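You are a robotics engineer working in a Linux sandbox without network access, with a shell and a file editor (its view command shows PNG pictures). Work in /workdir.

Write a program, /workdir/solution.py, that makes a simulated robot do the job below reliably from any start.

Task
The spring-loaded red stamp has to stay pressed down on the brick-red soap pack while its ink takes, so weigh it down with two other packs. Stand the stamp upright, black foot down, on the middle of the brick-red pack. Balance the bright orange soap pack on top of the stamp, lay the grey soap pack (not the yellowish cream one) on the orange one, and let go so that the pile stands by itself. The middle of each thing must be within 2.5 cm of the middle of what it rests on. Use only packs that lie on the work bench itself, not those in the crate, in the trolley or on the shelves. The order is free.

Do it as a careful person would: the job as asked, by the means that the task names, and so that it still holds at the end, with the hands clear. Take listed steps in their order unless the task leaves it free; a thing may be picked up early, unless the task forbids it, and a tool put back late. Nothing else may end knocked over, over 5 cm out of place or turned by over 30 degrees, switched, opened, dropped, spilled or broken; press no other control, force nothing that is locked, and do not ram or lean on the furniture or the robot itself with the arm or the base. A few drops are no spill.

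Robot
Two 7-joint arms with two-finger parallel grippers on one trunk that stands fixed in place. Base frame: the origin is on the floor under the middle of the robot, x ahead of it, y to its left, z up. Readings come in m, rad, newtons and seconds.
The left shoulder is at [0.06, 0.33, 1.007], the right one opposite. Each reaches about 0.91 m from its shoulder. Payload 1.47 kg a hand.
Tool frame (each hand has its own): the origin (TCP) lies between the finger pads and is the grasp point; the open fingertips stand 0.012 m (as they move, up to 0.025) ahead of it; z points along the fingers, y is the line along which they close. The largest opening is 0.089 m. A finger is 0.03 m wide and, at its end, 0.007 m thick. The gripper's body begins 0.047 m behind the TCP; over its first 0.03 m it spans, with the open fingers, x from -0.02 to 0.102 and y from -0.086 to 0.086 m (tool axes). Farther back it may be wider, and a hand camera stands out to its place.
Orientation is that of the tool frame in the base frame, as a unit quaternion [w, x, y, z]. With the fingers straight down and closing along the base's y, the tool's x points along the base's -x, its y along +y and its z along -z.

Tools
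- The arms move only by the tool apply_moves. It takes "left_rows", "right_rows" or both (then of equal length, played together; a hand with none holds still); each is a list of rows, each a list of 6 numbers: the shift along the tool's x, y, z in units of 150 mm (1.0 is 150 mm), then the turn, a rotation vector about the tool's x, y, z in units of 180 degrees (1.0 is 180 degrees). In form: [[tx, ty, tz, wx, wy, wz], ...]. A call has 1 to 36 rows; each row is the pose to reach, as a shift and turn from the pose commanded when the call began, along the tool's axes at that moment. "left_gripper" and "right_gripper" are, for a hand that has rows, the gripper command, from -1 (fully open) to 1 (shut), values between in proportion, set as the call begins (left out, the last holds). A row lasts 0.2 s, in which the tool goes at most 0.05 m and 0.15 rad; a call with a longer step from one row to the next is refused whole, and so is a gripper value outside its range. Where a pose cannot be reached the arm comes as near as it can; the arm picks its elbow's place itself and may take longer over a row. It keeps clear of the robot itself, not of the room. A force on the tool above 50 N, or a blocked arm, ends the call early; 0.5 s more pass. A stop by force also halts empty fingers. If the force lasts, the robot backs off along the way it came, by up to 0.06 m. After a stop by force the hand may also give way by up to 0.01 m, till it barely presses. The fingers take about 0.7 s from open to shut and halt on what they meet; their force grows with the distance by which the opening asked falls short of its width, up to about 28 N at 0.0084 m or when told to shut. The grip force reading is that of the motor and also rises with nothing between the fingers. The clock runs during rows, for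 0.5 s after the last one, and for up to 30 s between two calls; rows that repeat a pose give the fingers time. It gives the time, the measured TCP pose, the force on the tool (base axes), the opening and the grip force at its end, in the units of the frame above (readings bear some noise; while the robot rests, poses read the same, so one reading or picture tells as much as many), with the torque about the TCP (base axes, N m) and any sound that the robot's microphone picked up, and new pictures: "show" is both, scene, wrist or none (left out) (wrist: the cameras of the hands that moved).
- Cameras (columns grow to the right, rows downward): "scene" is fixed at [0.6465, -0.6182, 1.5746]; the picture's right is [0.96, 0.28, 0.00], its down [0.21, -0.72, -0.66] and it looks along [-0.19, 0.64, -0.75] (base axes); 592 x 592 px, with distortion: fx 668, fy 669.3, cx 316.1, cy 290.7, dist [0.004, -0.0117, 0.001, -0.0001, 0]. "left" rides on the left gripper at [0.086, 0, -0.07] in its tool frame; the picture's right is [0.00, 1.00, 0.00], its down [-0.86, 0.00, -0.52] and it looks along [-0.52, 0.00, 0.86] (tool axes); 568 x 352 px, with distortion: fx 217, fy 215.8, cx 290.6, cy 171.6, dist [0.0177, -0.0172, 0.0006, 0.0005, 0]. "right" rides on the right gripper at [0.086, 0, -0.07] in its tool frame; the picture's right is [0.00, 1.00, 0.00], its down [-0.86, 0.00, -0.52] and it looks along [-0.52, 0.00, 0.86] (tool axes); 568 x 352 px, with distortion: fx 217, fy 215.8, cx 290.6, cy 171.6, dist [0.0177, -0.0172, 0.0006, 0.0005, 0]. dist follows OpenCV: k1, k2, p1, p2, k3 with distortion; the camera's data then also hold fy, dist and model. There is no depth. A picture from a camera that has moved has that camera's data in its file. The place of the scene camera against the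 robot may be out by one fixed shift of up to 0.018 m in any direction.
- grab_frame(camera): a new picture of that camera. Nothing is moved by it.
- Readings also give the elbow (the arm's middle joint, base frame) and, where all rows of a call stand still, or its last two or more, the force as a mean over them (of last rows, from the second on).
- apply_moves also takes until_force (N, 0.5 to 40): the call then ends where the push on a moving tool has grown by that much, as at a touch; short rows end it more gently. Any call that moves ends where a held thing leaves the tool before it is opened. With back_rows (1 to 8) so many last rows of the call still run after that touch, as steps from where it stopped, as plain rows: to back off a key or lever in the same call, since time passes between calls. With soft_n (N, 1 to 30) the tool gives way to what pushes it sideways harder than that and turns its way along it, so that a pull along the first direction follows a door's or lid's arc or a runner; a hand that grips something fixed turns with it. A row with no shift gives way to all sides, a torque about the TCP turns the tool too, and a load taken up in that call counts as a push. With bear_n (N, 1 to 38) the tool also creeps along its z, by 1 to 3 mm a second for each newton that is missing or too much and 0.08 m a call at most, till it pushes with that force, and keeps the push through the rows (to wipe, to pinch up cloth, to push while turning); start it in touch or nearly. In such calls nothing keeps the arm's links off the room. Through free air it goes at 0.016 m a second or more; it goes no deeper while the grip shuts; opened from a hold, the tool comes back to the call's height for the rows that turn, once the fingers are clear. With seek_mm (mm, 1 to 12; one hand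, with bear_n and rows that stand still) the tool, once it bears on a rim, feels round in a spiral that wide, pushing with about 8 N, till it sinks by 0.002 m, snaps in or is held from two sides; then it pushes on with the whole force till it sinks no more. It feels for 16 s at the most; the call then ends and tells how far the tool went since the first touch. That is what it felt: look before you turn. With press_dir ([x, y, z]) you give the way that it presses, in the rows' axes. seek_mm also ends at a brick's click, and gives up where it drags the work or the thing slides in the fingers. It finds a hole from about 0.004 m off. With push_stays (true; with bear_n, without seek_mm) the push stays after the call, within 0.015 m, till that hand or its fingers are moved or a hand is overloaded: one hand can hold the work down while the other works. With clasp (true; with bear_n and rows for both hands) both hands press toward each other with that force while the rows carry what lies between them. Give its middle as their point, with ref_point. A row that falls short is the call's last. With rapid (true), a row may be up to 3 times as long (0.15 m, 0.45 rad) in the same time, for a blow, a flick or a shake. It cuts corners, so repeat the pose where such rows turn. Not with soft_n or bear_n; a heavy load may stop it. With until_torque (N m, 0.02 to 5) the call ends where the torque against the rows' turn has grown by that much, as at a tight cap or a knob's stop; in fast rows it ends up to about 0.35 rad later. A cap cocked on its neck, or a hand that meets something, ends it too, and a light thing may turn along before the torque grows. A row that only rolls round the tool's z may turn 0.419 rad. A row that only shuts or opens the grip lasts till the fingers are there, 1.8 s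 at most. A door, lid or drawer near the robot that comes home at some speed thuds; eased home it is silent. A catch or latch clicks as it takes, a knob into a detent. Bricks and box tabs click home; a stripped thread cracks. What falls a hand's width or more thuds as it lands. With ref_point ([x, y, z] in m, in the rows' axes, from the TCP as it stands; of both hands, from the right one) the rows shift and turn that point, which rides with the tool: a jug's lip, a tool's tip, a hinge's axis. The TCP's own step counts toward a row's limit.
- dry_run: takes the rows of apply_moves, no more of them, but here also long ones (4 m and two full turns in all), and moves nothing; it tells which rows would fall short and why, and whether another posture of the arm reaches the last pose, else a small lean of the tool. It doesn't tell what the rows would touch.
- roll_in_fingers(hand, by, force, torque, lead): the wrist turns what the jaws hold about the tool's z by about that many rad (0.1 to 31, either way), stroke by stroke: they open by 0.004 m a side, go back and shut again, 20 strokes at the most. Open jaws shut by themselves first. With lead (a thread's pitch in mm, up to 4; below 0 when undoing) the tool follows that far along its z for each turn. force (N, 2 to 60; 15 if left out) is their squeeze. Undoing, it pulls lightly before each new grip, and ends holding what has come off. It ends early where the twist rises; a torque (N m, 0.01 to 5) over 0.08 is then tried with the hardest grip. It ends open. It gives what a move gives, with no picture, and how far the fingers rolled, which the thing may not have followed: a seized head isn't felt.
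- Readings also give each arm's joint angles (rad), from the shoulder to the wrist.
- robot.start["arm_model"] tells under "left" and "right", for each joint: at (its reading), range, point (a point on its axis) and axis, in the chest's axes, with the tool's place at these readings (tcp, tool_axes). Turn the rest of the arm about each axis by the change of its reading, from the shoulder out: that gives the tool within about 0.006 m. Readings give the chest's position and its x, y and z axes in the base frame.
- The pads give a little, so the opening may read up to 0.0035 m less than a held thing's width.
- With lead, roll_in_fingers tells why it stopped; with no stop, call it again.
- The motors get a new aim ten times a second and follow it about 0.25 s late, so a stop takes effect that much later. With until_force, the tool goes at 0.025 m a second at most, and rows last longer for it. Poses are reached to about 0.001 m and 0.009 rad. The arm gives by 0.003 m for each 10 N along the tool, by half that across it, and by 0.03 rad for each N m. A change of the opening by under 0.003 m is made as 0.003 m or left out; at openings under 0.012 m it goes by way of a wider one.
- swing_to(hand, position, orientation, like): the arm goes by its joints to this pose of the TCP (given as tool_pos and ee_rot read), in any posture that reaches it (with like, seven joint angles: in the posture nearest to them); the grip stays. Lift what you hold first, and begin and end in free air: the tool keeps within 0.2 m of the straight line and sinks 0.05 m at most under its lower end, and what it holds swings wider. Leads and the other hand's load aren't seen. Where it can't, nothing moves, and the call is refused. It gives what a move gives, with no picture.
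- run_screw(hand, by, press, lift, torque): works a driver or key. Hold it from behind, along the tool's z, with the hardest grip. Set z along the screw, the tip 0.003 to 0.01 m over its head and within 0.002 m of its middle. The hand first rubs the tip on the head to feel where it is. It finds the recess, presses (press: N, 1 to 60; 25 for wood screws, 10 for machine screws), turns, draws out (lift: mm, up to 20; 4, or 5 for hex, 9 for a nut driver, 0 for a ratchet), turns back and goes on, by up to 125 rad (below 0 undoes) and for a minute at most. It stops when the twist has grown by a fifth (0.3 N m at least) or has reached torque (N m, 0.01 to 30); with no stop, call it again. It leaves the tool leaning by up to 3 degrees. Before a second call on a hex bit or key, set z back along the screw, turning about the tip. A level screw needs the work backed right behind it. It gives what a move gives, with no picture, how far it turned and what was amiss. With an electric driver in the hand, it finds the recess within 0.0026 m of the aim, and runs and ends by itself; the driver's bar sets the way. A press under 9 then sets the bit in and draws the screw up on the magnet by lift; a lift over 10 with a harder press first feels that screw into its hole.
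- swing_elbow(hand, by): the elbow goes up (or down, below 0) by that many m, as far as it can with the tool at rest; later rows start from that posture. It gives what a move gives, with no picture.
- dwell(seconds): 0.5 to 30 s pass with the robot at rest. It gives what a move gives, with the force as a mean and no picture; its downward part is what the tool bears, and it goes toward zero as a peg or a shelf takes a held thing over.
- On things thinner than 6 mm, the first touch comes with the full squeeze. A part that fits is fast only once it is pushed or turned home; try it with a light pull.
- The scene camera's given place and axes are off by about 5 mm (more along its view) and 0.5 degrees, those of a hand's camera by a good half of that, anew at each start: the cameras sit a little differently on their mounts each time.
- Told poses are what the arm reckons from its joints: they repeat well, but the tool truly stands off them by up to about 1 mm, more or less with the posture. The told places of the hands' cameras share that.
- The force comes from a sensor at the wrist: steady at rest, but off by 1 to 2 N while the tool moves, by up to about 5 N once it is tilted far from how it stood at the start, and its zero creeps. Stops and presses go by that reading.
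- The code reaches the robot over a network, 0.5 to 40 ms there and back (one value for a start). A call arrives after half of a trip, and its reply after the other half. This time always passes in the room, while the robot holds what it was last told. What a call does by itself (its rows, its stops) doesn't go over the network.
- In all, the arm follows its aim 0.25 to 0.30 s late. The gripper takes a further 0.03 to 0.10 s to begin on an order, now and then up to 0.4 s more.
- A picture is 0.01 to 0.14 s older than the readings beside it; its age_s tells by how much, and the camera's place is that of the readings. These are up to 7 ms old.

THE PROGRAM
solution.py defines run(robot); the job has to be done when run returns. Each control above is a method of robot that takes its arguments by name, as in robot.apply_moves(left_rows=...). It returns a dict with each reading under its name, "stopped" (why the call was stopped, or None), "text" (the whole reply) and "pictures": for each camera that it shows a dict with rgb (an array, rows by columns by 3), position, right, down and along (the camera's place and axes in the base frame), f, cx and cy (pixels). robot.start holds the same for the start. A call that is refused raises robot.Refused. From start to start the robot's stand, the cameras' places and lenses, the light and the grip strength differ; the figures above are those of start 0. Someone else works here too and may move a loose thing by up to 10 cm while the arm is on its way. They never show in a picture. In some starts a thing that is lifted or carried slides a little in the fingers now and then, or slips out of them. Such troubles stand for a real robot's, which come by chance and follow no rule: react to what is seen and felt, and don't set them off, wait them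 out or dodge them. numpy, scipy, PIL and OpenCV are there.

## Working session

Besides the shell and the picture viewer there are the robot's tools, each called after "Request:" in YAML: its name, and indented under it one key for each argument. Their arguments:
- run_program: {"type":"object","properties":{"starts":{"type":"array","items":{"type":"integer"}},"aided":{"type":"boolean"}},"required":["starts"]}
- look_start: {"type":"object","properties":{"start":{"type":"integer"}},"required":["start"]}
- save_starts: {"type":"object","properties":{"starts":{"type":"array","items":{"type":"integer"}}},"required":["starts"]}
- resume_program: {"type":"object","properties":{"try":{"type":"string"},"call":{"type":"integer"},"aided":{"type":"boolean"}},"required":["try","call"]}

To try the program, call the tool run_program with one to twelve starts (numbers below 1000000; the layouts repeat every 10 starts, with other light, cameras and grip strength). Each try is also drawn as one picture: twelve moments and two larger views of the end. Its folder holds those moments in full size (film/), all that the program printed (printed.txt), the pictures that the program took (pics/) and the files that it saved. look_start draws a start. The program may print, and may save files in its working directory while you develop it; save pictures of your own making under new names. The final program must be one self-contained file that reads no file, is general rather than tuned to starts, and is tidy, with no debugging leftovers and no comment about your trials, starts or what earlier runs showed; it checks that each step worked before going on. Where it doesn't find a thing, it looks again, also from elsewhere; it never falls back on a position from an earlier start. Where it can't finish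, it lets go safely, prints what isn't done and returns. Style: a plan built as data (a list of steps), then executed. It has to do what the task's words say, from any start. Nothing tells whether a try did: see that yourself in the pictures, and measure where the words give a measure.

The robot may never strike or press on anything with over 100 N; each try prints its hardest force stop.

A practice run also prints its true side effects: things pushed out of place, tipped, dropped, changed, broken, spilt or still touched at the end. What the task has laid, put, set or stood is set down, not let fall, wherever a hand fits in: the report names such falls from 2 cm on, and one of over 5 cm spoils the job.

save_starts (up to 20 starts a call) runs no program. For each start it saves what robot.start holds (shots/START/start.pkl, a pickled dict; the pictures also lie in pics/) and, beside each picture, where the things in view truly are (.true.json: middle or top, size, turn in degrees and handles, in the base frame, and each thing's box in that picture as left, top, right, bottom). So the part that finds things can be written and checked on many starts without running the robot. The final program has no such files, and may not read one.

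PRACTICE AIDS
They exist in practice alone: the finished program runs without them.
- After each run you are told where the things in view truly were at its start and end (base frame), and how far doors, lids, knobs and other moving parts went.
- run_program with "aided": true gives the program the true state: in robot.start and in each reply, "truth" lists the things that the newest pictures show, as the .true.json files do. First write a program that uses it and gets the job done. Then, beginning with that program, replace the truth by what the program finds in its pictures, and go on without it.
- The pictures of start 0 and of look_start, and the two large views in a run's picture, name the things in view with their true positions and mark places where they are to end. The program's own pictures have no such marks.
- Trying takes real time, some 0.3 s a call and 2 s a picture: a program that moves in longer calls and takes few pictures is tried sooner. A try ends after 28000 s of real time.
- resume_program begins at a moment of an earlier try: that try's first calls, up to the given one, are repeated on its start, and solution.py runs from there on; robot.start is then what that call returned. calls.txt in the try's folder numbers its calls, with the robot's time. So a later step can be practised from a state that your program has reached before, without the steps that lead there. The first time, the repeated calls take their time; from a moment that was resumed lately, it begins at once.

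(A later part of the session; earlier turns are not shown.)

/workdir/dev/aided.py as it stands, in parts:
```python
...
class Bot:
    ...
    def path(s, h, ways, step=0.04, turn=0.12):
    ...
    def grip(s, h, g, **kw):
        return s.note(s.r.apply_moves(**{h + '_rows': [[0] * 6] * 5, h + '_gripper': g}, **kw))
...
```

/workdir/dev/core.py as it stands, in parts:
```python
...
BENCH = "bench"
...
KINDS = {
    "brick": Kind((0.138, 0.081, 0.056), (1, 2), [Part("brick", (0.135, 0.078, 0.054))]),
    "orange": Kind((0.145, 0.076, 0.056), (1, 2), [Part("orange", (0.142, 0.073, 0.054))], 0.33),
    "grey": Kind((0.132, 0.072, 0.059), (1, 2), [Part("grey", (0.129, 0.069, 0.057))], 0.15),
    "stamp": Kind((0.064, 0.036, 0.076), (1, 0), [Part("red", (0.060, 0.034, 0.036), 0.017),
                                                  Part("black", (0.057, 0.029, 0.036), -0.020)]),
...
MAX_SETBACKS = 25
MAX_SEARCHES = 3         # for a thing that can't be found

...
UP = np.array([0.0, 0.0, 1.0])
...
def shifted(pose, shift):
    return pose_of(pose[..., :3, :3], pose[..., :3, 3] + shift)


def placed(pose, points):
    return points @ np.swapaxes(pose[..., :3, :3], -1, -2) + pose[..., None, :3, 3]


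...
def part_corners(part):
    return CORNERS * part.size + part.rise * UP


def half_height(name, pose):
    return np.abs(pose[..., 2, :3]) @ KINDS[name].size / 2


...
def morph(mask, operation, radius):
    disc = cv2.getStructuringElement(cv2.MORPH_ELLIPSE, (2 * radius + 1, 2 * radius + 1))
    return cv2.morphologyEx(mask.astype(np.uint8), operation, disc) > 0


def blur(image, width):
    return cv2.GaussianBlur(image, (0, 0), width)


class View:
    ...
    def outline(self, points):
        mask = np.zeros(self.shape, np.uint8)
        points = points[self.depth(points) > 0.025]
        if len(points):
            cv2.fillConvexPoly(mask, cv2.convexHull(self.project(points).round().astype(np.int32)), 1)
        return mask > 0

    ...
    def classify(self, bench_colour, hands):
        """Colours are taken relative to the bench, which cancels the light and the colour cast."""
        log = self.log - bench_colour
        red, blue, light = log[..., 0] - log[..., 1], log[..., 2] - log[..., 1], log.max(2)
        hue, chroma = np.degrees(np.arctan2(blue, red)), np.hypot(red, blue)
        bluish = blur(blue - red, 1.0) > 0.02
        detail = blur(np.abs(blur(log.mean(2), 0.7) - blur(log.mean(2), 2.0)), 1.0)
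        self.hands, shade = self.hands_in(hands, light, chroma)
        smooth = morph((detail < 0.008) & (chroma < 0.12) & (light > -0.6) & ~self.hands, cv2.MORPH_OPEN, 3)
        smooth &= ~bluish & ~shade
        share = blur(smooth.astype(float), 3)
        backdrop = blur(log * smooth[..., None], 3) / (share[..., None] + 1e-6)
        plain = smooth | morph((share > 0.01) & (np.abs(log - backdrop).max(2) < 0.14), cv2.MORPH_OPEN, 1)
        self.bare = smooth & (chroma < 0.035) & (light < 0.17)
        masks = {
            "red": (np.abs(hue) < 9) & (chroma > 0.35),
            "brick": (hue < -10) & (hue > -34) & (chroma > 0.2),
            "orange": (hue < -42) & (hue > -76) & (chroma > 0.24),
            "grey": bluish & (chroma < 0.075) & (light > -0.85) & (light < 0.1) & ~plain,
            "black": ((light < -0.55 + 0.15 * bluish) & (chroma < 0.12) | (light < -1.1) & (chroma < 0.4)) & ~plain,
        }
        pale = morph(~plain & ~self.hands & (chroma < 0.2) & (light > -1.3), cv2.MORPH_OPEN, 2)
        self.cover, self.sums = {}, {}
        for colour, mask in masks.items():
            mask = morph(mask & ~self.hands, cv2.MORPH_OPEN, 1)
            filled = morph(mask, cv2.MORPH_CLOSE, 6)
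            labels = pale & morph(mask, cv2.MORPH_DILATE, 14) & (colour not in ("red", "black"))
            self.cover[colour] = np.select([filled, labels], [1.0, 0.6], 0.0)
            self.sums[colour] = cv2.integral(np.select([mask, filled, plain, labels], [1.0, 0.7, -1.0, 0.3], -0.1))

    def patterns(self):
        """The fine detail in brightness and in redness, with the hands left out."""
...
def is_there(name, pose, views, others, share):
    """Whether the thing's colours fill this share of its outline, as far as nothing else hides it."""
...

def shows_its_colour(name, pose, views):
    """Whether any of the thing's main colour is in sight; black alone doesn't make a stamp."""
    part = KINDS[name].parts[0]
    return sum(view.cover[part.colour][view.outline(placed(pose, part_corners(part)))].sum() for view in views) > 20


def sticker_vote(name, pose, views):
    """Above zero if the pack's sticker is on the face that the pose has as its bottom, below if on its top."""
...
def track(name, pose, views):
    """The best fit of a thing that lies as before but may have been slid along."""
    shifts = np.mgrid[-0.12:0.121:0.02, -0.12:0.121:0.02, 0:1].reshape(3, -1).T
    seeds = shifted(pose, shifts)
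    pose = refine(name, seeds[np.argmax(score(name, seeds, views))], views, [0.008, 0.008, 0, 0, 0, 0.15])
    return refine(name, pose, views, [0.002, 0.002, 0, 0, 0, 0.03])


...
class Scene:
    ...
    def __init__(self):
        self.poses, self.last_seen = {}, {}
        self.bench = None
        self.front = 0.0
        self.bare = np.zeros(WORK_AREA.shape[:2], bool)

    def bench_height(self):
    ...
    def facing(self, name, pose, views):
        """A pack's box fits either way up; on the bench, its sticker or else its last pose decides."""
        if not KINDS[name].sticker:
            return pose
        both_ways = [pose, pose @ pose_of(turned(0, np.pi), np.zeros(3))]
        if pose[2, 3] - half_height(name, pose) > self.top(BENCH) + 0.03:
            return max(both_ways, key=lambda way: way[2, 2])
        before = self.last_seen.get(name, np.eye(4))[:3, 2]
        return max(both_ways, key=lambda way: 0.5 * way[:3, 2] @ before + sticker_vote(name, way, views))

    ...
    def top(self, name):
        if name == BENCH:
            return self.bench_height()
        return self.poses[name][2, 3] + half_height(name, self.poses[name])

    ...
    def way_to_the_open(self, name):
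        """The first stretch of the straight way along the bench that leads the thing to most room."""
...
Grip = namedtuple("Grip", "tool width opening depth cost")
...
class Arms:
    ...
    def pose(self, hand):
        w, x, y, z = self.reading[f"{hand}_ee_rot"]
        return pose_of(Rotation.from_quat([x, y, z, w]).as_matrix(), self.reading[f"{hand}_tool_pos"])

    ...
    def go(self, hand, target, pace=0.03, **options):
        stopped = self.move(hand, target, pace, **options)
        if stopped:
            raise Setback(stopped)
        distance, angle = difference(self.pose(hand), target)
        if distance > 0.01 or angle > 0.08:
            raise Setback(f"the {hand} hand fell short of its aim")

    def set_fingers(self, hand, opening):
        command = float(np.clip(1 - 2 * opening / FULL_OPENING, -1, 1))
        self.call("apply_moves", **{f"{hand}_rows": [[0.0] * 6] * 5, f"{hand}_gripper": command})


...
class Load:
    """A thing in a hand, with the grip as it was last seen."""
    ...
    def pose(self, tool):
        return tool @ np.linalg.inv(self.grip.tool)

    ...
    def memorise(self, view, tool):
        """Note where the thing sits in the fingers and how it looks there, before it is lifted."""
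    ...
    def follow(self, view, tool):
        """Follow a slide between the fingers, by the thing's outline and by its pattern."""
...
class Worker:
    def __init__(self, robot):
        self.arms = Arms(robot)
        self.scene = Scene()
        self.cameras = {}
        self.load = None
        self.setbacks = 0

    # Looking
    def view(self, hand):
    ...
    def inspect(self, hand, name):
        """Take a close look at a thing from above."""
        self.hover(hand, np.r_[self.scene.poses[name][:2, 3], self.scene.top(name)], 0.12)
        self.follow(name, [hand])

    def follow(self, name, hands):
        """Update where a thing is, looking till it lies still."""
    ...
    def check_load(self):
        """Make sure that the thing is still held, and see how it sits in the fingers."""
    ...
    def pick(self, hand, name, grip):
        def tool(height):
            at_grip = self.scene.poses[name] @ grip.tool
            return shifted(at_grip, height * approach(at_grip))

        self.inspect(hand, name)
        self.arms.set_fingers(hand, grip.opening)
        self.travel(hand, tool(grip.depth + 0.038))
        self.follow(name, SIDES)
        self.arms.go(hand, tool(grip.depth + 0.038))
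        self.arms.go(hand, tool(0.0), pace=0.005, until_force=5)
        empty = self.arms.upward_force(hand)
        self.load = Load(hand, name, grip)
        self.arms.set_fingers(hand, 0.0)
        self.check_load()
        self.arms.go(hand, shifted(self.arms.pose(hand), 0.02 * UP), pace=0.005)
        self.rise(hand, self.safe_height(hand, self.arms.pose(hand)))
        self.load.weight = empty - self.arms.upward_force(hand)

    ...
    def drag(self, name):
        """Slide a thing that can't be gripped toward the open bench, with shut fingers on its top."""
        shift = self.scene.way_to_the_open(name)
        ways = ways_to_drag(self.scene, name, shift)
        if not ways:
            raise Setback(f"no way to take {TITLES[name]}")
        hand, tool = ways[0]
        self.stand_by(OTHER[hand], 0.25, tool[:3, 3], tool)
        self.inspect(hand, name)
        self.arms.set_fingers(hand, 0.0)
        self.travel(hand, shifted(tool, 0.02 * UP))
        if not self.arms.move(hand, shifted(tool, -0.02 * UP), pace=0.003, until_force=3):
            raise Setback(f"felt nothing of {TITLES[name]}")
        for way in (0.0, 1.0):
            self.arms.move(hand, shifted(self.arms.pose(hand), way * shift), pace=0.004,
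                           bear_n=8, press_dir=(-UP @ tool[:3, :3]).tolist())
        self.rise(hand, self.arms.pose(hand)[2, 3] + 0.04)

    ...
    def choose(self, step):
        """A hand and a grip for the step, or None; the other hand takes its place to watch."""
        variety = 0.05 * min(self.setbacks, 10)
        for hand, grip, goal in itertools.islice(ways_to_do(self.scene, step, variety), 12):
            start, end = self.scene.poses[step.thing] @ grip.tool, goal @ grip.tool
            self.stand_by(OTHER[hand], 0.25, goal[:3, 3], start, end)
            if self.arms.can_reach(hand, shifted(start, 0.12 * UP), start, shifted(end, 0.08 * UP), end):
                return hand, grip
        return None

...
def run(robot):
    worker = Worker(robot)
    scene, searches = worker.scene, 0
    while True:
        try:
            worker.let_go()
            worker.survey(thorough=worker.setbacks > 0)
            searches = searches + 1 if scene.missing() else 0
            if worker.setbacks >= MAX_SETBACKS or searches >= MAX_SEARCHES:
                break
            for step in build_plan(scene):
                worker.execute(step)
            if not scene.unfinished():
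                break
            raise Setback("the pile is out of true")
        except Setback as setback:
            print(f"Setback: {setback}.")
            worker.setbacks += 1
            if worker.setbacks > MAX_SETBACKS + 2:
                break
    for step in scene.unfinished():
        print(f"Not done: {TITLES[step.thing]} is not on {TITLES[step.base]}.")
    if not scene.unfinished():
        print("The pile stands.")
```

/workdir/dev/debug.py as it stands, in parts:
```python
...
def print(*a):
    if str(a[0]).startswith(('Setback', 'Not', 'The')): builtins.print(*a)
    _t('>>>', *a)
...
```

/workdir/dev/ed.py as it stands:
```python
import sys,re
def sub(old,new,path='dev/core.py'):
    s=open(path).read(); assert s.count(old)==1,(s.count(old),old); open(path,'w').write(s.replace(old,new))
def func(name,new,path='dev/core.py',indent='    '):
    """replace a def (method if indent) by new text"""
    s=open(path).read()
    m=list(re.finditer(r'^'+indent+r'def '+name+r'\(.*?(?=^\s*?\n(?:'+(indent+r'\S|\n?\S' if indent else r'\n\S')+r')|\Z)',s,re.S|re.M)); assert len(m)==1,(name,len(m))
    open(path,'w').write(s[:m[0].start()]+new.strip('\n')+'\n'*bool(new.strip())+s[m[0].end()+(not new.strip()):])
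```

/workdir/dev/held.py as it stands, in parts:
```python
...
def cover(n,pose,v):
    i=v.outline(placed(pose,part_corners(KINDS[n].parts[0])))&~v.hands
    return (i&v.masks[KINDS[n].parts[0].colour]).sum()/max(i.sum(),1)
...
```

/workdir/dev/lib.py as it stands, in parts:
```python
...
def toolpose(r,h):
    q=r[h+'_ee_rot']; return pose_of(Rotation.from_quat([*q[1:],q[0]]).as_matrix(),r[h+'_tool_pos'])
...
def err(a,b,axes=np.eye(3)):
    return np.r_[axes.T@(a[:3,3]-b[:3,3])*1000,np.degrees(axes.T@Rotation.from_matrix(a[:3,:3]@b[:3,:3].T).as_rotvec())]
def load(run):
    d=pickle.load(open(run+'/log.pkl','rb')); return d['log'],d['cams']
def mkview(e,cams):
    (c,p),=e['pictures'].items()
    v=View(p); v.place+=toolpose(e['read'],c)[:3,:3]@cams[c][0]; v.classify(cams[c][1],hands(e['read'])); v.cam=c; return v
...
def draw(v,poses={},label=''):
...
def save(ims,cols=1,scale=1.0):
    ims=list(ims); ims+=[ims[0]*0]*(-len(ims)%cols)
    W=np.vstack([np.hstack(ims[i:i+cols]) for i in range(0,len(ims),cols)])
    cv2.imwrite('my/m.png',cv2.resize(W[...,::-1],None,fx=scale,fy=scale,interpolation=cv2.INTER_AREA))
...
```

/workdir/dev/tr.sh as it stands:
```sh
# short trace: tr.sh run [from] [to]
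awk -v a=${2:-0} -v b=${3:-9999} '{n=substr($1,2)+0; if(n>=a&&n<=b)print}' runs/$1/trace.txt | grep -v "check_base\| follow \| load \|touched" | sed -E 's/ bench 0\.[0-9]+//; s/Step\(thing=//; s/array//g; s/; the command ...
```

Request:
run_program:
  starts: [16,17,18,19,20,21]
  aided: true

```text
start 16: the program ran to its end; ended at 222 s after 165 calls; force stops 0; side effects: none; picture: runs/028_start16/film.png
truly, at the start (base frame, m): self-inking stamp middle [0.6, 0.07, 0.894], turned 90.0 degrees; turmeric soap pack middle [0.62, -0.1, 0.878], turned 90.0 degrees; sticky herbal soap pack middle [0.62, -0.3, 0.878], turned 90.0 degrees; dusty rose soap pack middle [0.64, 0.2, 0.879], turned 90.0 degrees
truly, at the end (base frame, m): self-inking stamp middle [0.62, -0.1, 0.938], turned 0.0 degrees; turmeric soap pack middle [0.62, -0.1, 0.878], turned 90.0 degrees; sticky herbal soap pack middle [0.618, -0.1, 0.998], turned 91.0 degrees; dusty rose soap pack middle [0.616, -0.1, 1.055], turned 76.0 degrees; stamp's sprung foot middle [0.62, -0.1, 0.925], slid to 0.012 (shut 0.0, open 0.012)
truly, parts that move: stamp's sprung foot slides from 0 (shut) to 12 (open) mm: -0 at the start, -0 to 12 on the way, 12 at the end; scan key slides from 0 (shut) to 2 (open) mm: -0 at the start, -0 to -0 on the way, -0 at the end; top pedestal drawer slides from 0 (shut) to 455 (open) mm: 0 at the start, 0 to 0 on the way, 0 at the end
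Setback: the orange pack has moved.
The pile stands.

start 17: the program ran to its end; ended at 310 s after 222 calls; force stops 0; side effects: none; picture: runs/028_start17/film.png
truly, at the start (base frame, m): self-inking stamp middle [0.55, 0.17, 0.894], turned 90.0 degrees; turmeric soap pack middle [0.57, 0.0, 0.878], turned 90.0 degrees; sticky herbal soap pack middle [0.57, -0.2, 0.878], turned 90.0 degrees; dusty rose soap pack middle [0.59, 0.3, 0.879], turned 90.0 degrees; stamp's sprung foot middle [0.55, 0.17, 0.869], slid to -0.0 (shut 0.0, open 0.012)
truly, at the end (base frame, m): self-inking stamp middle [0.568, 0.0, 0.938], turned 0.0 degrees; turmeric soap pack middle [0.57, 0.0, 0.878], turned 90.0 degrees; sticky herbal soap pack middle [0.568, 0.0, 0.998], turned 89.0 degrees; dusty rose soap pack middle [0.567, 0.0, 1.055], turned 90.0 degrees; stamp's sprung foot middle [0.568, 0.0, 0.925], slid to 0.012 (shut 0.0, open 0.012)
truly, parts that move: stamp's sprung foot slides from 0 (shut) to 12 (open) mm: -0 at the start, -0 to 12 on the way, 12 at the end; scan key slides from 0 (shut) to 2 (open) mm: -0 at the start, -0 to -0 on the way, -0 at the end
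Setback: stopped in row 5 (right hand): the held thing left the tool; the commanded pose is now the measured one.
Setback: stopped in row 8 (left hand): the held thing left the tool; the commanded pose is now the measured one.
The pile stands.

start 18: the program ran to its end; ended at 1608 s after 947 calls; force stops 0; side effects: none; picture: runs/028_start18/film.png
truly, at the start (base frame, m): self-inking stamp middle [0.55, 0.12, 0.894], turned 90.0 degrees; turmeric soap pack middle [0.57, -0.05, 0.878], turned 90.0 degrees; sticky herbal soap pack middle [0.57, -0.25, 0.878], turned 90.0 degrees; dusty rose soap pack middle [0.59, 0.25, 0.879], turned 90.0 degrees; stamp's sprung foot middle [0.55, 0.12, 0.869], slid to -0.0 (shut 0.0, open 0.012)
truly, at the end (base frame, m): self-inking stamp middle [0.571, -0.051, 0.942], turned 1.0 degrees; turmeric soap pack middle [0.57, -0.05, 0.878], turned 90.0 degrees; sticky herbal soap pack middle [0.57, -0.054, 1.002], turned 90.0 degrees; dusty rose soap pack middle [0.581, 0.169, 0.916], turned 149.0 degrees; stamp's sprung foot middle [0.571, -0.051, 0.925], slid to 0.0082 (shut 0.0, open 0.012)
truly, parts that move: stamp's sprung foot slides from 0 (shut) to 12 (open) mm: -0 at the start, -0 to 8.2 on the way, 8.2 at the end
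Setback: stopped in row 5 (right hand): the held thing left the tool; the commanded pose is now the measured one.
Setback: stopped in row 4 (right hand): the held thing left the tool; the commanded pose is now the measured one.
Setback: stopped in row 10 (left hand): the held thing left the tool; the commanded pose is now the measured one.
Setback: the grey pack is not in the fingers.
Setback: stopped in row 5 (left hand): the held thing left the tool; the commanded pose is now the measured one.
Setback: the grey pack has moved.
Setback: the grey pack has moved.
Setback: the grey pack has moved.
Setback: the grey pack has moved.
Setback: the grey pack has moved.
Setback: the grey pack has moved.
Setback: the grey pack has moved.
Setback: the grey pack has moved.
Setback: the grey pack has moved.
Setback: the grey pack has moved.
Setback: the grey pack has moved.
Setback: the grey pack has moved.
Setback: the grey pack has moved.
Setback: can't see how the grey pack sits in the fingers.
Setback: the grey pack has moved.
Setback: can't see how the grey pack sits in the fingers.
Setback: the grey pack has moved.
Setback: the grey pack has moved.
Setback: can't see how the grey pack sits in the fingers.
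Setback: the grey pack has moved.
Not done: the grey pack is not on the orange pack.

start 19: the program ran to its end; ended at 317 s after 212 calls; force stops 0; side effects: none; picture: runs/028_start19/film.png
truly, at the start (base frame, m): self-inking stamp middle [0.6, 0.07, 0.894], turned 90.0 degrees; turmeric soap pack middle [0.62, -0.1, 0.878], turned 90.0 degrees; sticky herbal soap pack middle [0.62, -0.3, 0.878], turned 90.0 degrees; dusty rose soap pack middle [0.64, 0.2, 0.879], turned 90.0 degrees; stamp's sprung foot middle [0.6, 0.07, 0.869], slid to -0.0 (shut 0.0, open 0.012)
truly, at the end (base frame, m): self-inking stamp middle [0.619, -0.1, 0.938], turned 1.0 degrees; turmeric soap pack middle [0.62, -0.1, 0.878], turned 90.0 degrees; sticky herbal soap pack middle [0.619, -0.099, 0.998], turned 91.0 degrees; dusty rose soap pack middle [0.617, -0.1, 1.055], turned 76.0 degrees; stamp's sprung foot middle [0.619, -0.1, 0.925], slid to 0.012 (shut 0.0, open 0.012)
truly, parts that move: stamp's sprung foot slides from 0 (shut) to 12 (open) mm: -0 at the start, -0 to 12 on the way, 12 at the end; scan key slides from 0 (shut) to 2 (open) mm: -0 at the start, -0 to -0 on the way, -0 at the end
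Setback: the orange pack has moved.
Setback: the grey pack has moved.
Setback: the grey pack has moved.
The pile stands.

start 20: the program ran to its end; ended at 180 s after 137 calls; force stops 0; side effects: none; picture: runs/028_start20/film.png
truly, at the start (base frame, m): self-inking stamp middle [0.6, 0.07, 0.894], turned 90.0 degrees; turmeric soap pack middle [0.62, -0.1, 0.878], turned 90.0 degrees; sticky herbal soap pack middle [0.62, -0.3, 0.878], turned 90.0 degrees; dusty rose soap pack middle [0.64, 0.2, 0.879], turned 90.0 degrees; stamp's sprung foot middle [0.6, 0.07, 0.869], slid to -0.0 (shut 0.0, open 0.012)
truly, at the end (base frame, m): self-inking stamp middle [0.621, -0.1, 0.938], turned 0.0 degrees; turmeric soap pack middle [0.62, -0.1, 0.878], turned 90.0 degrees; sticky herbal soap pack middle [0.621, -0.1, 0.998], turned 91.0 degrees; dusty rose soap pack middle [0.619, -0.1, 1.055], turned 76.0 degrees; stamp's sprung foot middle [0.621, -0.1, 0.925], slid to 0.012 (shut 0.0, open 0.012)
truly, parts that move: stamp's sprung foot slides from 0 (shut) to 12 (open) mm: -0 at the start, -0 to 12 on the way, 12 at the end
The pile stands.

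start 21: the program ran to its end; ended at 267 s after 192 calls; force stops 0; side effects: none; picture: runs/028_start21/film.png
truly, at the start (base frame, m): self-inking stamp middle [0.55, 0.17, 0.894], turned 90.0 degrees; turmeric soap pack middle [0.57, 0.0, 0.878], turned 90.0 degrees; sticky herbal soap pack middle [0.57, -0.2, 0.878], turned 90.0 degrees; dusty rose soap pack middle [0.59, 0.3, 0.879], turned 90.0 degrees; stamp's sprung foot middle [0.55, 0.17, 0.869], slid to -0.0 (shut 0.0, open 0.012)
truly, at the end (base frame, m): self-inking stamp middle [0.569, 0.0, 0.938], turned 0.0 degrees; turmeric soap pack middle [0.57, 0.0, 0.878], turned 90.0 degrees; sticky herbal soap pack middle [0.569, 0.001, 0.998], turned 91.0 degrees; dusty rose soap pack middle [0.567, 0.001, 1.055], turned 91.0 degrees; stamp's sprung foot middle [0.569, 0.0, 0.925], slid to 0.012 (shut 0.0, open 0.012)
truly, parts that move: stamp's sprung foot slides from 0 (shut) to 12 (open) mm: -0 at the start, -0 to 12 on the way, 12 at the end
Setback: stopped in row 11 (right hand): the held thing left the tool; the commanded pose is now the measured one.
Setback: the grey pack has moved.
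The pile stands.
```

```bash
cd /workdir; bash dev/tr.sh 028_start18 150 420
```

```text
[162 233s] survey 2 1.5s brick ok | orange ok | grey ok | stamp ok strays []
[162 233s] >>> Setting the grey pack on the orange pack.
[164 236s] choose 0.0s 'grey', base='orange') ('left', ([-1.9, -0. , 27.5]), ([72. , 88.8, 25.6]))
[185 265s] TRUE orange [0.57, -0.051, 1.002] -> [0.57, -0.055, 1.002] 90.0 1
[185 265s] stopped put/travel stopped in row 10 (left hand): the held thing left the tool
[185 265s] >>> Setback: stopped in row 10 (left hand): the held thing left the tool
[191 274s] survey 2 2.3s brick ok | orange ok | grey d[ 4.2 -6.4 -9.1] yaw 8 tilt 0/90 | stamp ok strays []
[197 288s] survey 4 3.0s brick ok | orange ok | grey d[ 0.9 -3.6 -2.6] yaw 10 tilt 90/90 | stamp ok strays ['grey']
[197 288s] >>> Setting the grey pack on the bench.
[197 288s] choose 0.3s 'grey', base='bench') None
[206 305s] stopped drag stopped in row 8 (left hand): the force on the tool changed by as much as was asked
[208 311s] TRUE grey [0.562, 0.046, 0.886] -> [0.618, 0.1, 0.886] -152.0 90
[209 312s] dragged grey
[215 319s] survey 2 1.5s brick d[ 5.1 -3.2 -2.6] yaw -0 tilt 0/0 | orange ok | grey d[ 3.5 1.6 -2.6] yaw 85 tilt 90/90 | stamp ok strays ['grey']
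[221 332s] survey 4 2.7s brick ok | orange ok | grey d[ 0.8 -0. -2.6] yaw 85 tilt 90/90 | stamp ok strays ['grey']
[223 337s] choose 0.2s 'grey', base='bench') ('left', ([ 6.6, 0. , -6.9]), ([60. , 80. , 31.1]))
[245 368s] goal [560. 140. 913.4] up [-1. -0. 0.]
[259 387s] survey 2 1.3s brick d[ 5. -2.1 -2.6] yaw 1 tilt 0/0 | orange ok | grey d[ 0.4 1.4 -2.6] yaw -0 tilt 90/90 | stamp ok strays ['grey']
[265 400s] survey 4 2.5s brick ok | orange ok | grey d[ 1.3 1. -2.6] yaw 1 tilt 90/90 | stamp ok strays ['grey']
[267 405s] dry left hand would fall short: row 2, 3, 4, 7 (row 2: joint 5, 6 at its end (1 is at the shoulder); short by 0.019 m and 0.175 rad; another posture of the arm reaches the last pose)
[268 405s] dry left hand would fall short: row 3, 4, 5 (row 3: joint 5, 6 at its end (1 is at the shoulder); short by 0.026 m and 0.262 rad; another posture of the arm reaches the last pose)
[269 405s] dry left hand would fall short: row 2, 3, 4, 7 (row 2: joint 5, 6 at its end (1 is at the shoulder); short by 0.012 m and 0.105 rad; another posture of the arm reaches the last pose)
[270 405s] dry left hand would fall short: row 2, 3, 4 (row 2: joint 5, 6 at its end (1 is at the shoulder); short by 0.027 m and 0.279 rad; another posture of the arm reaches the last pose)
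[272 407s] choose 0.4s 'grey', base='bench') ('right', ([61.1, 0. , 20.6]), ([72. , 88.8, 32.2]))
[283 425s] >>> Setback: the grey pack is not in the fingers.
[290 437s] survey 2 2.3s brick ok | orange ok | grey d[ 0.2 -0. -2.6] yaw -0 tilt 90/90 | stamp ok strays ['grey']
[296 451s] survey 4 4.2s brick ok | orange ok | grey d[ 1.2 -0.2 -2.6] yaw 1 tilt 90/90 | stamp ok strays ['grey']
[296 451s] >>> Setting the grey pack on the bench.
[298 458s] dry left hand would fall short: row 2, 3, 4 (row 2: joint 5, 6 at its end (1 is at the shoulder); short by 0.019 m and 0.192 rad; another posture of the arm reaches the last pose)
[299 458s] dry left hand would fall short: row 3, 4, 5 (row 3: joint 5, 6 at its end (1 is at the shoulder); short by 0.026 m and 0.262 rad; another posture of the arm reaches the last pose)
[300 458s] dry left hand would fall short: row 2, 3, 4, 7 (row 2: joint 5, 6 at its end (1 is at the shoulder); short by 0.012 m and 0.105 rad; another posture of the arm reaches the last pose)
[301 458s] dry left hand would fall short: row 2, 3, 4 (row 2: joint 5, 6 at its end (1 is at the shoulder); short by 0.027 m and 0.279 rad; another posture of the arm reaches the last pose)
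[302 458s] dry left hand would fall short: row 3, 4, 5 (row 3: joint 5, 6 at its end (1 is at the shoulder); short by 0.035 m and 0.367 rad; another posture of the arm reaches the last pose)
[304 460s] choose 0.4s 'grey', base='bench') ('right', ([61.2, -0. , 20.6]), ([72. , 88.8, 32.2]))
[326 491s] goal [560. 140. 913.4] up [-1. -0. 0.]
[339 511s] survey 2 1.5s brick ok | orange ok | grey d[ 17.3 -12.6 6.8] yaw -31 tilt 131/90 | stamp ok strays ['grey']
[345 524s] survey 4 2.7s brick ok | orange ok | grey d[ 0.7 -1.8 -2.6] yaw -1 tilt 90/90 | stamp ok strays ['grey']
[347 530s] choose 0.4s 'grey', base='bench') ('left', ([-0.5, -0. , 75.6]), ([72. , 88.8, 58. ]))
[369 561s] goal [560. 140. 876.9] up [0. 0. 1.]
[382 580s] survey 2 1.4s brick d[ 5.2 -2.7 -2.6] yaw 0 tilt 0/0 | orange ok | grey d[ 4.3 0.9 -2.1] yaw -4 tilt 180/180 | stamp ok strays ['grey']
[388 593s] survey 4 2.7s brick ok | orange ok | grey d[ 0.1 -4.2 -2.1] yaw 1 tilt 180/180 | stamp ok strays ['grey']
[390 598s] choose 0.2s 'grey', base='bench') ('left', ([ 0.8, -0. , -6.9]), ([72. , 88.8, 25.6]))
[392 601s] track pick/inspect/follow grey 4.7 2
[406 619s] stopped pick/rise stopped in row 5 (left hand): the held thing left the tool
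[406 619s] >>> Setback: stopped in row 5 (left hand): the held thing left the tool
[412 630s] survey 2 1.5s brick ok | orange ok | grey d[ 4.4 2.5 -2.1] yaw -4 tilt 180/180 | stamp ok strays ['grey']
[418 643s] survey 4 2.6s brick ok | orange ok | grey d[ 1.6 -4.5 -2.1] yaw 2 tilt 180/180 | stamp ok strays ['grey']
[418 643s] >>> Setting the grey pack on the bench.
[420 647s] choose 0.2s 'grey', base='bench') ('left', ([ 1. , 0. , -6.9]), ([72. , 88.8, 25.6]))
```

View /workdir/runs/028_start18/film.png

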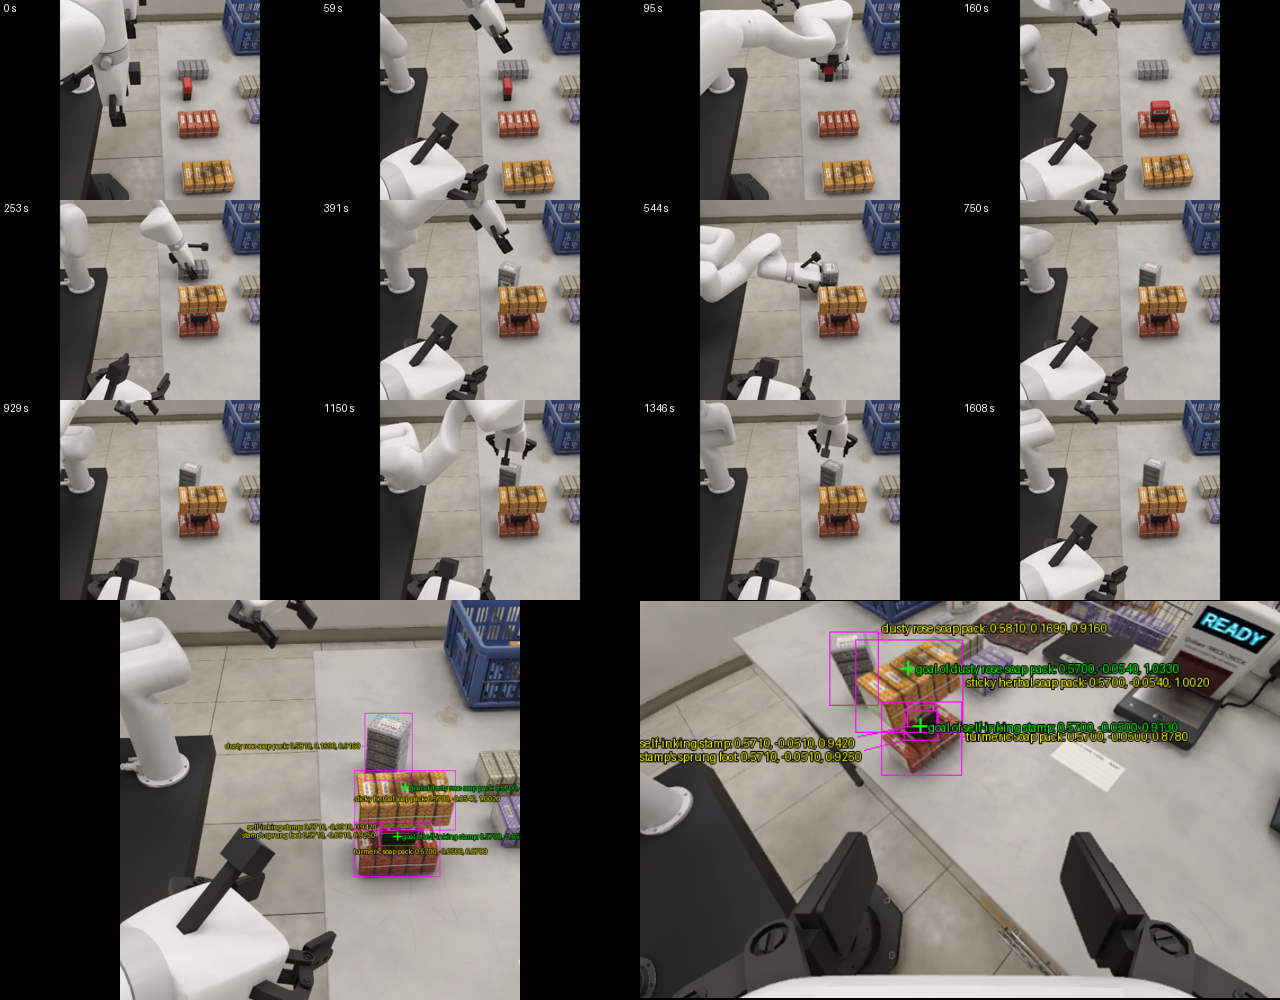

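```bash
cd /workdir; bash dev/tr.sh 028_start18 420 640 | grep -v "dry left\|Setting"; awk '{n=substr($1,2)+0; if(n>=459&&n<=520)print}' runs/028_start18/trace.txt | grep "track\|follow"| cut -c1-150
```

```text
[420 647s] choose 0.2s 'grey', base='bench') ('left', ([ 1. , 0. , -6.9]), ([72. , 88.8, 25.6]))
[443 679s] goal [560. 140. 913.4] up [-1. -0. 0.]
[456 699s] survey 2 1.7s brick ok | orange ok | grey d[ 0. -0.2 -2.6] yaw 1 tilt 90/90 | stamp ok strays ['grey']
[462 712s] survey 4 2.8s brick ok | orange ok | grey d[ 0.4 -1.7 -2.6] yaw 1 tilt 90/90 | stamp ok strays ['grey']
[464 717s] choose 0.3s 'grey', base='bench') ('left', ([-119.5, -0. , -27.5]), ([72. , 88.8, 32.2]))
[472 728s] track pick/follow grey 4.5 4
[472 728s] >>> Setback: the grey pack has moved.
[478 737s] survey 2 1.4s brick ok | orange ok | grey d[-0.1 -0.3 -2.6] yaw 0 tilt 90/90 | stamp ok strays ['grey']
[484 750s] survey 4 3.1s brick ok | orange ok | grey d[ 0.4 -1.7 -2.6] yaw 0 tilt 90/90 | stamp ok strays ['grey']
[486 756s] choose 0.4s 'grey', base='bench') ('left', ([-119.6, -0. , -27.5]), ([72. , 88.8, 32.2]))
[494 767s] >>> Setback: the grey pack has moved.
[500 776s] survey 2 1.3s brick ok | orange ok | grey d[-0. -0.3 -2.6] yaw -0 tilt 90/90 | stamp ok strays ['grey']
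[506 789s] survey 4 3.0s brick ok | orange ok | grey d[ 0.5 -1.7 -2.6] yaw -0 tilt 90/90 | stamp ok strays ['grey']
[508 794s] choose 0.3s 'grey', base='bench') ('left', ([-120.1, 0. , -27.5]), ([72. , 88.8, 32.2]))
[516 806s] >>> Setback: the grey pack has moved.
[522 815s] survey 2 1.4s brick ok | orange ok | grey d[-0.1 -0.6 -2.6] yaw -1 tilt 90/90 | stamp ok strays ['grey']
[528 828s] survey 4 2.7s brick ok | orange ok | grey d[ 0.5 -1.9 -2.6] yaw -0 tilt 90/90 | stamp ok strays ['grey']
[530 833s] choose 0.3s 'grey', base='bench') ('left', ([-120.2, 0. , -27.5]), ([72. , 88.8, 32.2]))
[538 844s] track pick/follow grey 4.2 2
[538 844s] >>> Setback: the grey pack has moved.
[544 853s] survey 2 1.4s brick ok | orange ok | grey d[-0.5 -0.2 -2.6] yaw 0 tilt 90/90 | stamp ok strays ['grey']
[550 866s] survey 4 2.5s brick ok | orange ok | grey d[ 0.4 -1.9 -2.6] yaw 0 tilt 90/90 | stamp ok strays ['grey']
[552 871s] choose 0.3s 'grey', base='bench') ('left', ([-119.8, -0. , -34.4]), ([72. , 88.8, 32.2]))
[560 883s] track pick/follow grey 3.8 9
[560 883s] >>> Setback: the grey pack has moved.
[566 892s] survey 2 1.5s brick d[ 5. -2.2 -2.6] yaw 0 tilt 0/0 | orange ok | grey d[ 0.4 -0.5 -2.6] yaw -0 tilt 90/90 | stamp ok strays ['grey']
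[572 905s] survey 4 2.9s brick ok | orange ok | grey d[ 0.5 -1.7 -2.6] yaw -0 tilt 90/90 | stamp ok strays ['grey']
[574 910s] choose 0.3s 'grey', base='bench') ('left', ([-120.1, -0. , -27.5]), ([72. , 88.8, 32.2]))
[582 922s] >>> Setback: the grey pack has moved.
[588 931s] survey 2 1.7s brick ok | orange ok | grey d[ 0.4 -0.4 -2.6] yaw -0 tilt 90/90 | stamp ok strays ['grey']
[594 944s] survey 4 2.7s brick ok | orange ok | grey d[ 0.5 -2. -2.6] yaw -0 tilt 90/90 | stamp ok strays ['grey']
[596 949s] choose 0.3s 'grey', base='bench') ('left', ([-120.3, -0. , -27.5]), ([72. , 88.8, 32.2]))
[604 960s] >>> Setback: the grey pack has moved.
[610 969s] survey 2 1.4s brick d[ 5.2 -2.9 -2.6] yaw 0 tilt 0/0 | orange ok | grey d[-0.3 -0.3 -2.6] yaw 0 tilt 90/90 | stamp ok strays ['grey']
[616 982s] survey 4 2.6s brick d[ 2.3 -5. -2.6] yaw 0 tilt 0/0 | orange ok | grey d[ 0.3 -1.9 -2.6] yaw 0 tilt 90/90 | stamp ok strays ['grey']
[618 987s] choose 0.3s 'grey', base='bench') ('left', ([-119.8, 0. , -34.4]), ([72. , 88.8, 32.2]))
[626 999s] track pick/follow grey 4.8 8
[626 999s] >>> Setback: the grey pack has moved.
[632 1008s] survey 2 1.4s brick ok | orange ok | grey d[ 0.6 -0.7 -2.6] yaw -0 tilt 90/90 | stamp ok strays ['grey']
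[638 1020s] survey 4 2.6s brick ok | orange ok | grey d[ 0.6 -1.8 -2.6] yaw -0 tilt 90/90 | stamp ok strays ['grey']
[640 1025s] choose 0.3s 'grey', base='bench') ('left', ([-120.4, -0. , -27.5]), ([72. , 88.8, 32.2]))
[466 720s]  follow pick/inspect grey d[ 1.   0.4 -2.6] yaw -1 tilt 90/90
[472 728s]    track pick/follow grey 4.5 4
[488 758s]  follow pick/inspect grey d[ 0.3  0.5 -2.6] yaw -1 tilt 90/90
[510 797s]  follow pick/inspect grey d[ 0.3  0.9 -2.6] yaw -1 tilt 90/90
```

```bash
cd /workdir; cat > /tmp/t.py <<'EOF'
import sys; sys.path.insert(0,'dev')
from lib import *
ims=[]
log,cams=load('runs/028_start18')
es=[e for e in log if e['n'] in (471,472)]+[e for e in log if 'check_load' in e['tag'] and e['n']>640][:1]
for e in es:
    v=mkview(e,cams); ims.append(draw(v,{'grey':e['poses']['grey']},str(e['n'])+e['tag']))
save(ims,1,0.9)
EOF
python3 /tmp/t.py;  bash dev/tr.sh 028_start18 640 760 | grep -v "dry left\|Setting\|survey"
```

```text
[640 1025s] choose 0.3s 'grey', base='bench') ('left', ([-120.4, -0. , -27.5]), ([72. , 88.8, 32.2]))
[648 1037s] >>> Setback: the grey pack has moved.
[662 1063s] choose 0.3s 'grey', base='bench') ('left', ([-120.1, 0. , -27.5]), ([72. , 88.8, 32.2]))
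[670 1075s] >>> Setback: the grey pack has moved.
[684 1103s] choose 0.3s 'grey', base='bench') ('left', ([-119.3, 0. , -27.5]), ([72. , 88.8, 32.2]))
[692 1114s] >>> Setback: the grey pack has moved.
[706 1141s] choose 0.3s 'grey', base='bench') ('left', ([-120.9, 0. , -27.5]), ([72. , 88.8, 32.2]))
[714 1152s] track pick/follow grey 4.0 3
[714 1152s] >>> Setback: the grey pack has moved.
[728 1179s] choose 0.3s 'grey', base='bench') ('left', ([-120.8, 0. , -27.5]), ([72. , 88.8, 32.2]))
[736 1191s] >>> Setback: the grey pack has moved.
[750 1218s] choose 0.3s 'grey', base='bench') ('left', ([-120.9, -0. , -20.6]), ([72. , 88.8, 32.2]))
```

View /workdir/my/m.png

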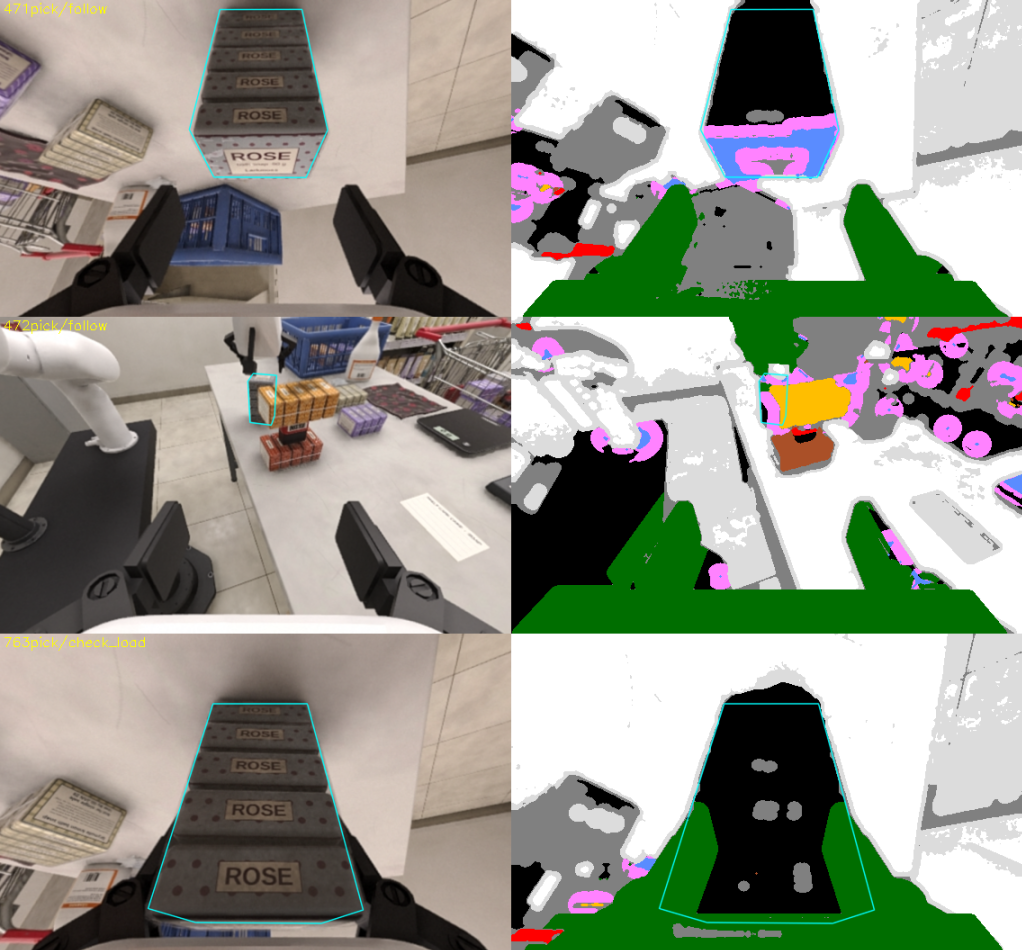

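```bash
cd /workdir; cat > /tmp/t.py <<'EOF'
import sys; sys.path.insert(0,'dev')
from lib import *
np.set_printoptions(precision=3)
def stats(v,bc,m,label):
    log=v.log-bc; red,blue,light=log[...,0]-log[...,1],log[...,2]-log[...,1],log.max(2)
    b=blur(blue-red,1.0); ch=np.hypot(red,blue)
    print(label,m.sum(),'bluish',np.percentile(b[m],[5,25,50,75,95]),'light',np.percentile(light[m],[5,50,95]),'chroma',np.percentile(ch[m],[50,90]))
log,cams=load('runs/028_start18')
for e in [e for e in log if e['n'] in (471,763)]:
    v=mkview(e,cams); m=v.outline(placed(e['poses']['grey'],part_corners(KINDS['grey'].parts[0])))&~v.hands
    stats(v,cams[v.cam][1],morph(m,cv2.MORPH_ERODE,4)&(v.cover['black']>0.9),f"{e['n']} grey face")
    stats(v,cams[v.cam][1],v.hands&((v.log-cams[v.cam][1]).max(2)<-0.8),'  fingers')
    stats(v,cams[v.cam][1],~morph(m,cv2.MORPH_DILATE,2)&(v.cover['black']>0.9),'  other black')
# share of black inside the grey outline over many runs
for r in sorted(glob.glob('runs/02[78]_*'))+glob.glob('runs/01[456]_*'):
    log,cams=load(r); worst=[]
    for e in log:
        if 'grey' in e['poses'] and ('follow' in e['tag'] or e['held']=='grey' and 'check_load' in e['tag']) and abs(e['poses']['grey'][2,2])<0.5:
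            v=mkview(e,cams); m=v.outline(placed(e['poses']['grey'],part_corners(KINDS['grey'].parts[0])))&~v.hands
            if m.sum()>5000: worst.append(((v.cover['black'][m]>.9).mean(),v.cover['grey'][m].mean(),e['n'],e))
    if worst:
        w=max(worst,key=lambda w:w[0]); e=w[3]; v=mkview(e,cams); m=v.outline(placed(e['poses']['grey'],part_corners(KINDS['grey'].parts[0])))&~v.hands
        k=morph(m,cv2.MORPH_ERODE,4)&(v.cover['black']>0.9)
        if k.sum(): stats(v,cams[v.cam][1],k,f'{r} {w[0]:.2f} {w[1]:.2f} {w[2]}')
EOF
timeout 560 python3 /tmp/t.py
```

```text
471 grey face 15383 bluish [-0.182 -0.098 -0.056 -0.035 -0.003] light [-1.342 -0.97  -0.665] chroma [0.04  0.118]
  fingers 20853 bluish [-0.159 -0.1   -0.059 -0.018  0.022] light [-2.547 -1.744 -1.031] chroma [0.051 0.114]
  other black 7100 bluish [-0.142 -0.088 -0.067 -0.036  0.098] light [-1.15  -0.715 -0.37 ] chroma [0.063 0.143]
763 grey face 26543 bluish [-0.202 -0.125 -0.063 -0.039 -0.017] light [-1.465 -1.032 -0.725] chroma [0.044 0.133]
  fingers 25111 bluish [-0.153 -0.101 -0.055 -0.036  0.002] light [-2.456 -1.665 -0.95 ] chroma [0.045 0.117]
  other black 3737 bluish [-0.166 -0.076 -0.065 -0.046 -0.022] light [-1.211 -0.741 -0.377] chroma [0.049 0.076]
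runs/027_start11 0.37 0.31 216 5551 bluish [-0.162 -0.114 -0.06  -0.03   0.02 ] light [-1.355 -0.899 -0.499] chroma [0.063 0.121]
runs/028_start18 0.94 0.00 904 26507 bluish [-0.204 -0.127 -0.063 -0.041 -0.021] light [-1.462 -1.033 -0.715] chroma [0.044 0.136]
runs/015_start0 0.36 0.51 43 23880 bluish [-0.1   -0.034  0.019  0.057  0.073] light [-1.169 -0.649 -0.422] chroma [0.04  0.067]
runs/016_start11 0.70 0.71 232 4877 bluish [-0.057 -0.013  0.024  0.071  0.102] light [-1.188 -0.666 -0.414] chroma [0.044 0.078]
runs/015_start5 0.07 0.95 162 408 bluish [-0.018 -0.001  0.012  0.027  0.04 ] light [-0.9   -0.698 -0.418] chroma [0.059 0.082]
```

```bash
cd /workdir; cat > /tmp/e.py <<'EOF'
import sys; sys.path.insert(0,'dev')
from ed import *
sub('''        self.cover, self.sums = {}, {}
''','''        dim = morph(morph(masks["black"] & (light > -1.5), cv2.MORPH_CLOSE, 6) & ~self.hands, cv2.MORPH_OPEN, 14)
        self.cover, self.sums = {}, {}
''')
sub('''            labels = pale & morph(mask, cv2.MORPH_DILATE, 14) & (colour not in ("red", "black"))
            self.cover[colour] = np.select([filled, labels], [1.0, 0.6], 0.0)
            self.sums[colour] = cv2.integral(np.select([mask, filled, plain, labels], [1.0, 0.7, -1.0, 0.3], -0.1))
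''','''            labels = pale & morph(mask, cv2.MORPH_DILATE, 14) & (colour not in ("red", "black"))
            maybe = labels | dim & (colour == "grey")
            self.cover[colour] = np.select([filled, maybe], [1.0, 0.6], 0.0)
            self.sums[colour] = cv2.integral(np.select([mask, filled, plain, maybe], [1.0, 0.7, -1.0, 0.3], -0.1))
''')
sub('''        """Colours are taken relative to the bench, which cancels the light and the colour cast."""''','''        """Colours are taken relative to the bench, which cancels the light and the colour cast.

        Pale labels beside a pack's colour count a little for it, and so do wide dim faces for grey.
        """''')
func('shows_its_colour','''
def shows_its_colour(name, pose, views):
    """Whether any of the thing's main colour is in plain sight; dark patches alone prove nothing."""
    part = KINDS[name].parts[0]
    corners = placed(pose, part_corners(part))
    return sum((view.outline(corners) & (view.cover[part.colour] == 1)).sum() for view in views) > 20
''',indent='')
sub('''        if pose[2, 3] - half_height(name, pose) > self.top(BENCH) + 0.03:
            return max(both''','''        if self.either_way_up or pose[2, 3] - half_height(name, pose) > self.top(BENCH) + 0.03:
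            return max(both''')
sub('''        self.front = 0.0
''','''        self.front = 0.0
        self.either_way_up = False
''')
sub('''            worker.setbacks += 1
''','''            worker.setbacks += 1
            scene.either_way_up = worker.setbacks >= MAX_SETBACKS // 2
''')
sub('''        self.setbacks = 0
''','''        self.setbacks = self.failed_picks = 0
''')
sub('''        self.inspect(hand, name)
        self.arms.set_fingers(hand, grip.opening)
''','''        self.failed_picks += 1
        self.inspect(hand, name)
        self.arms.set_fingers(hand, grip.opening)
''')
sub('''        self.check_load()
        self.arms.go(hand, shifted(self.arms.pose(hand), 0.02 * UP), pace=0.005)
''','''        self.check_load()
        self.failed_picks = 0
        self.arms.go(hand, shifted(self.arms.pose(hand), 0.02 * UP), pace=0.005)
''')
sub('''        variety = 0.05 * min(self.setbacks, 10)
''','''        if self.failed_picks >= MAX_FAILED_PICKS:
            return None
        variety = 0.05 * min(self.setbacks, 10) + 0.6 * max(self.failed_picks - 2, 0)
''')
sub('''        shift = self.scene.way_to_the_open(name)
''','''        self.failed_picks = 0
        shift = self.scene.way_to_the_open(name)
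''')
sub('''MAX_SEARCHES = 3 ''','''MAX_FAILED_PICKS = 6     # in a row, before the thing is slid to another spot
MAX_SEARCHES = 3 ''')
EOF
python3 /tmp/e.py; cat > /tmp/t.py <<'EOF'
import sys; sys.path.insert(0,'dev')
from lib import *
ims=[]
log,cams=load('runs/028_start18')
es=[e for e in log if e['n'] in (471,763)]+[e for e in log if 'survey' in e['tag'] and e['n']>=455][:3]
for e in es:
    v=mkview(e,cams); p=e['poses']['grey']
    if 'follow' in e['tag']:
        q=track('grey',p,[v]); print(err(q,p),is_there('grey',q,[v],e['poses'],0.3)); p=q
    if 'check_load' in e['tag']:
        tool=toolpose(e['read'],v.cam); l=Load(v.cam,'grey',Grip(np.linalg.inv(p)@tool,0.072,0.088,0,0)); l.memorise(v,tool); print(err(l.pose(tool),p),l.full_score); l.follow(v,tool); print(err(l.pose(tool),p)); p=l.pose(tool)
    ims.append(draw(v,{'grey':p},str(e['n'])+e['tag']))
save(ims,1,0.7)
EOF
python3 /tmp/t.py
```

```text
[-0.9  2.1  0.   0.   0.   5. ] True
[ 0.5  0.9 -4.7  0.   0.   0. ] 8316.696335358505
[ 0.4  0.8 -4.7 -0.2  0.1 -0. ]
```

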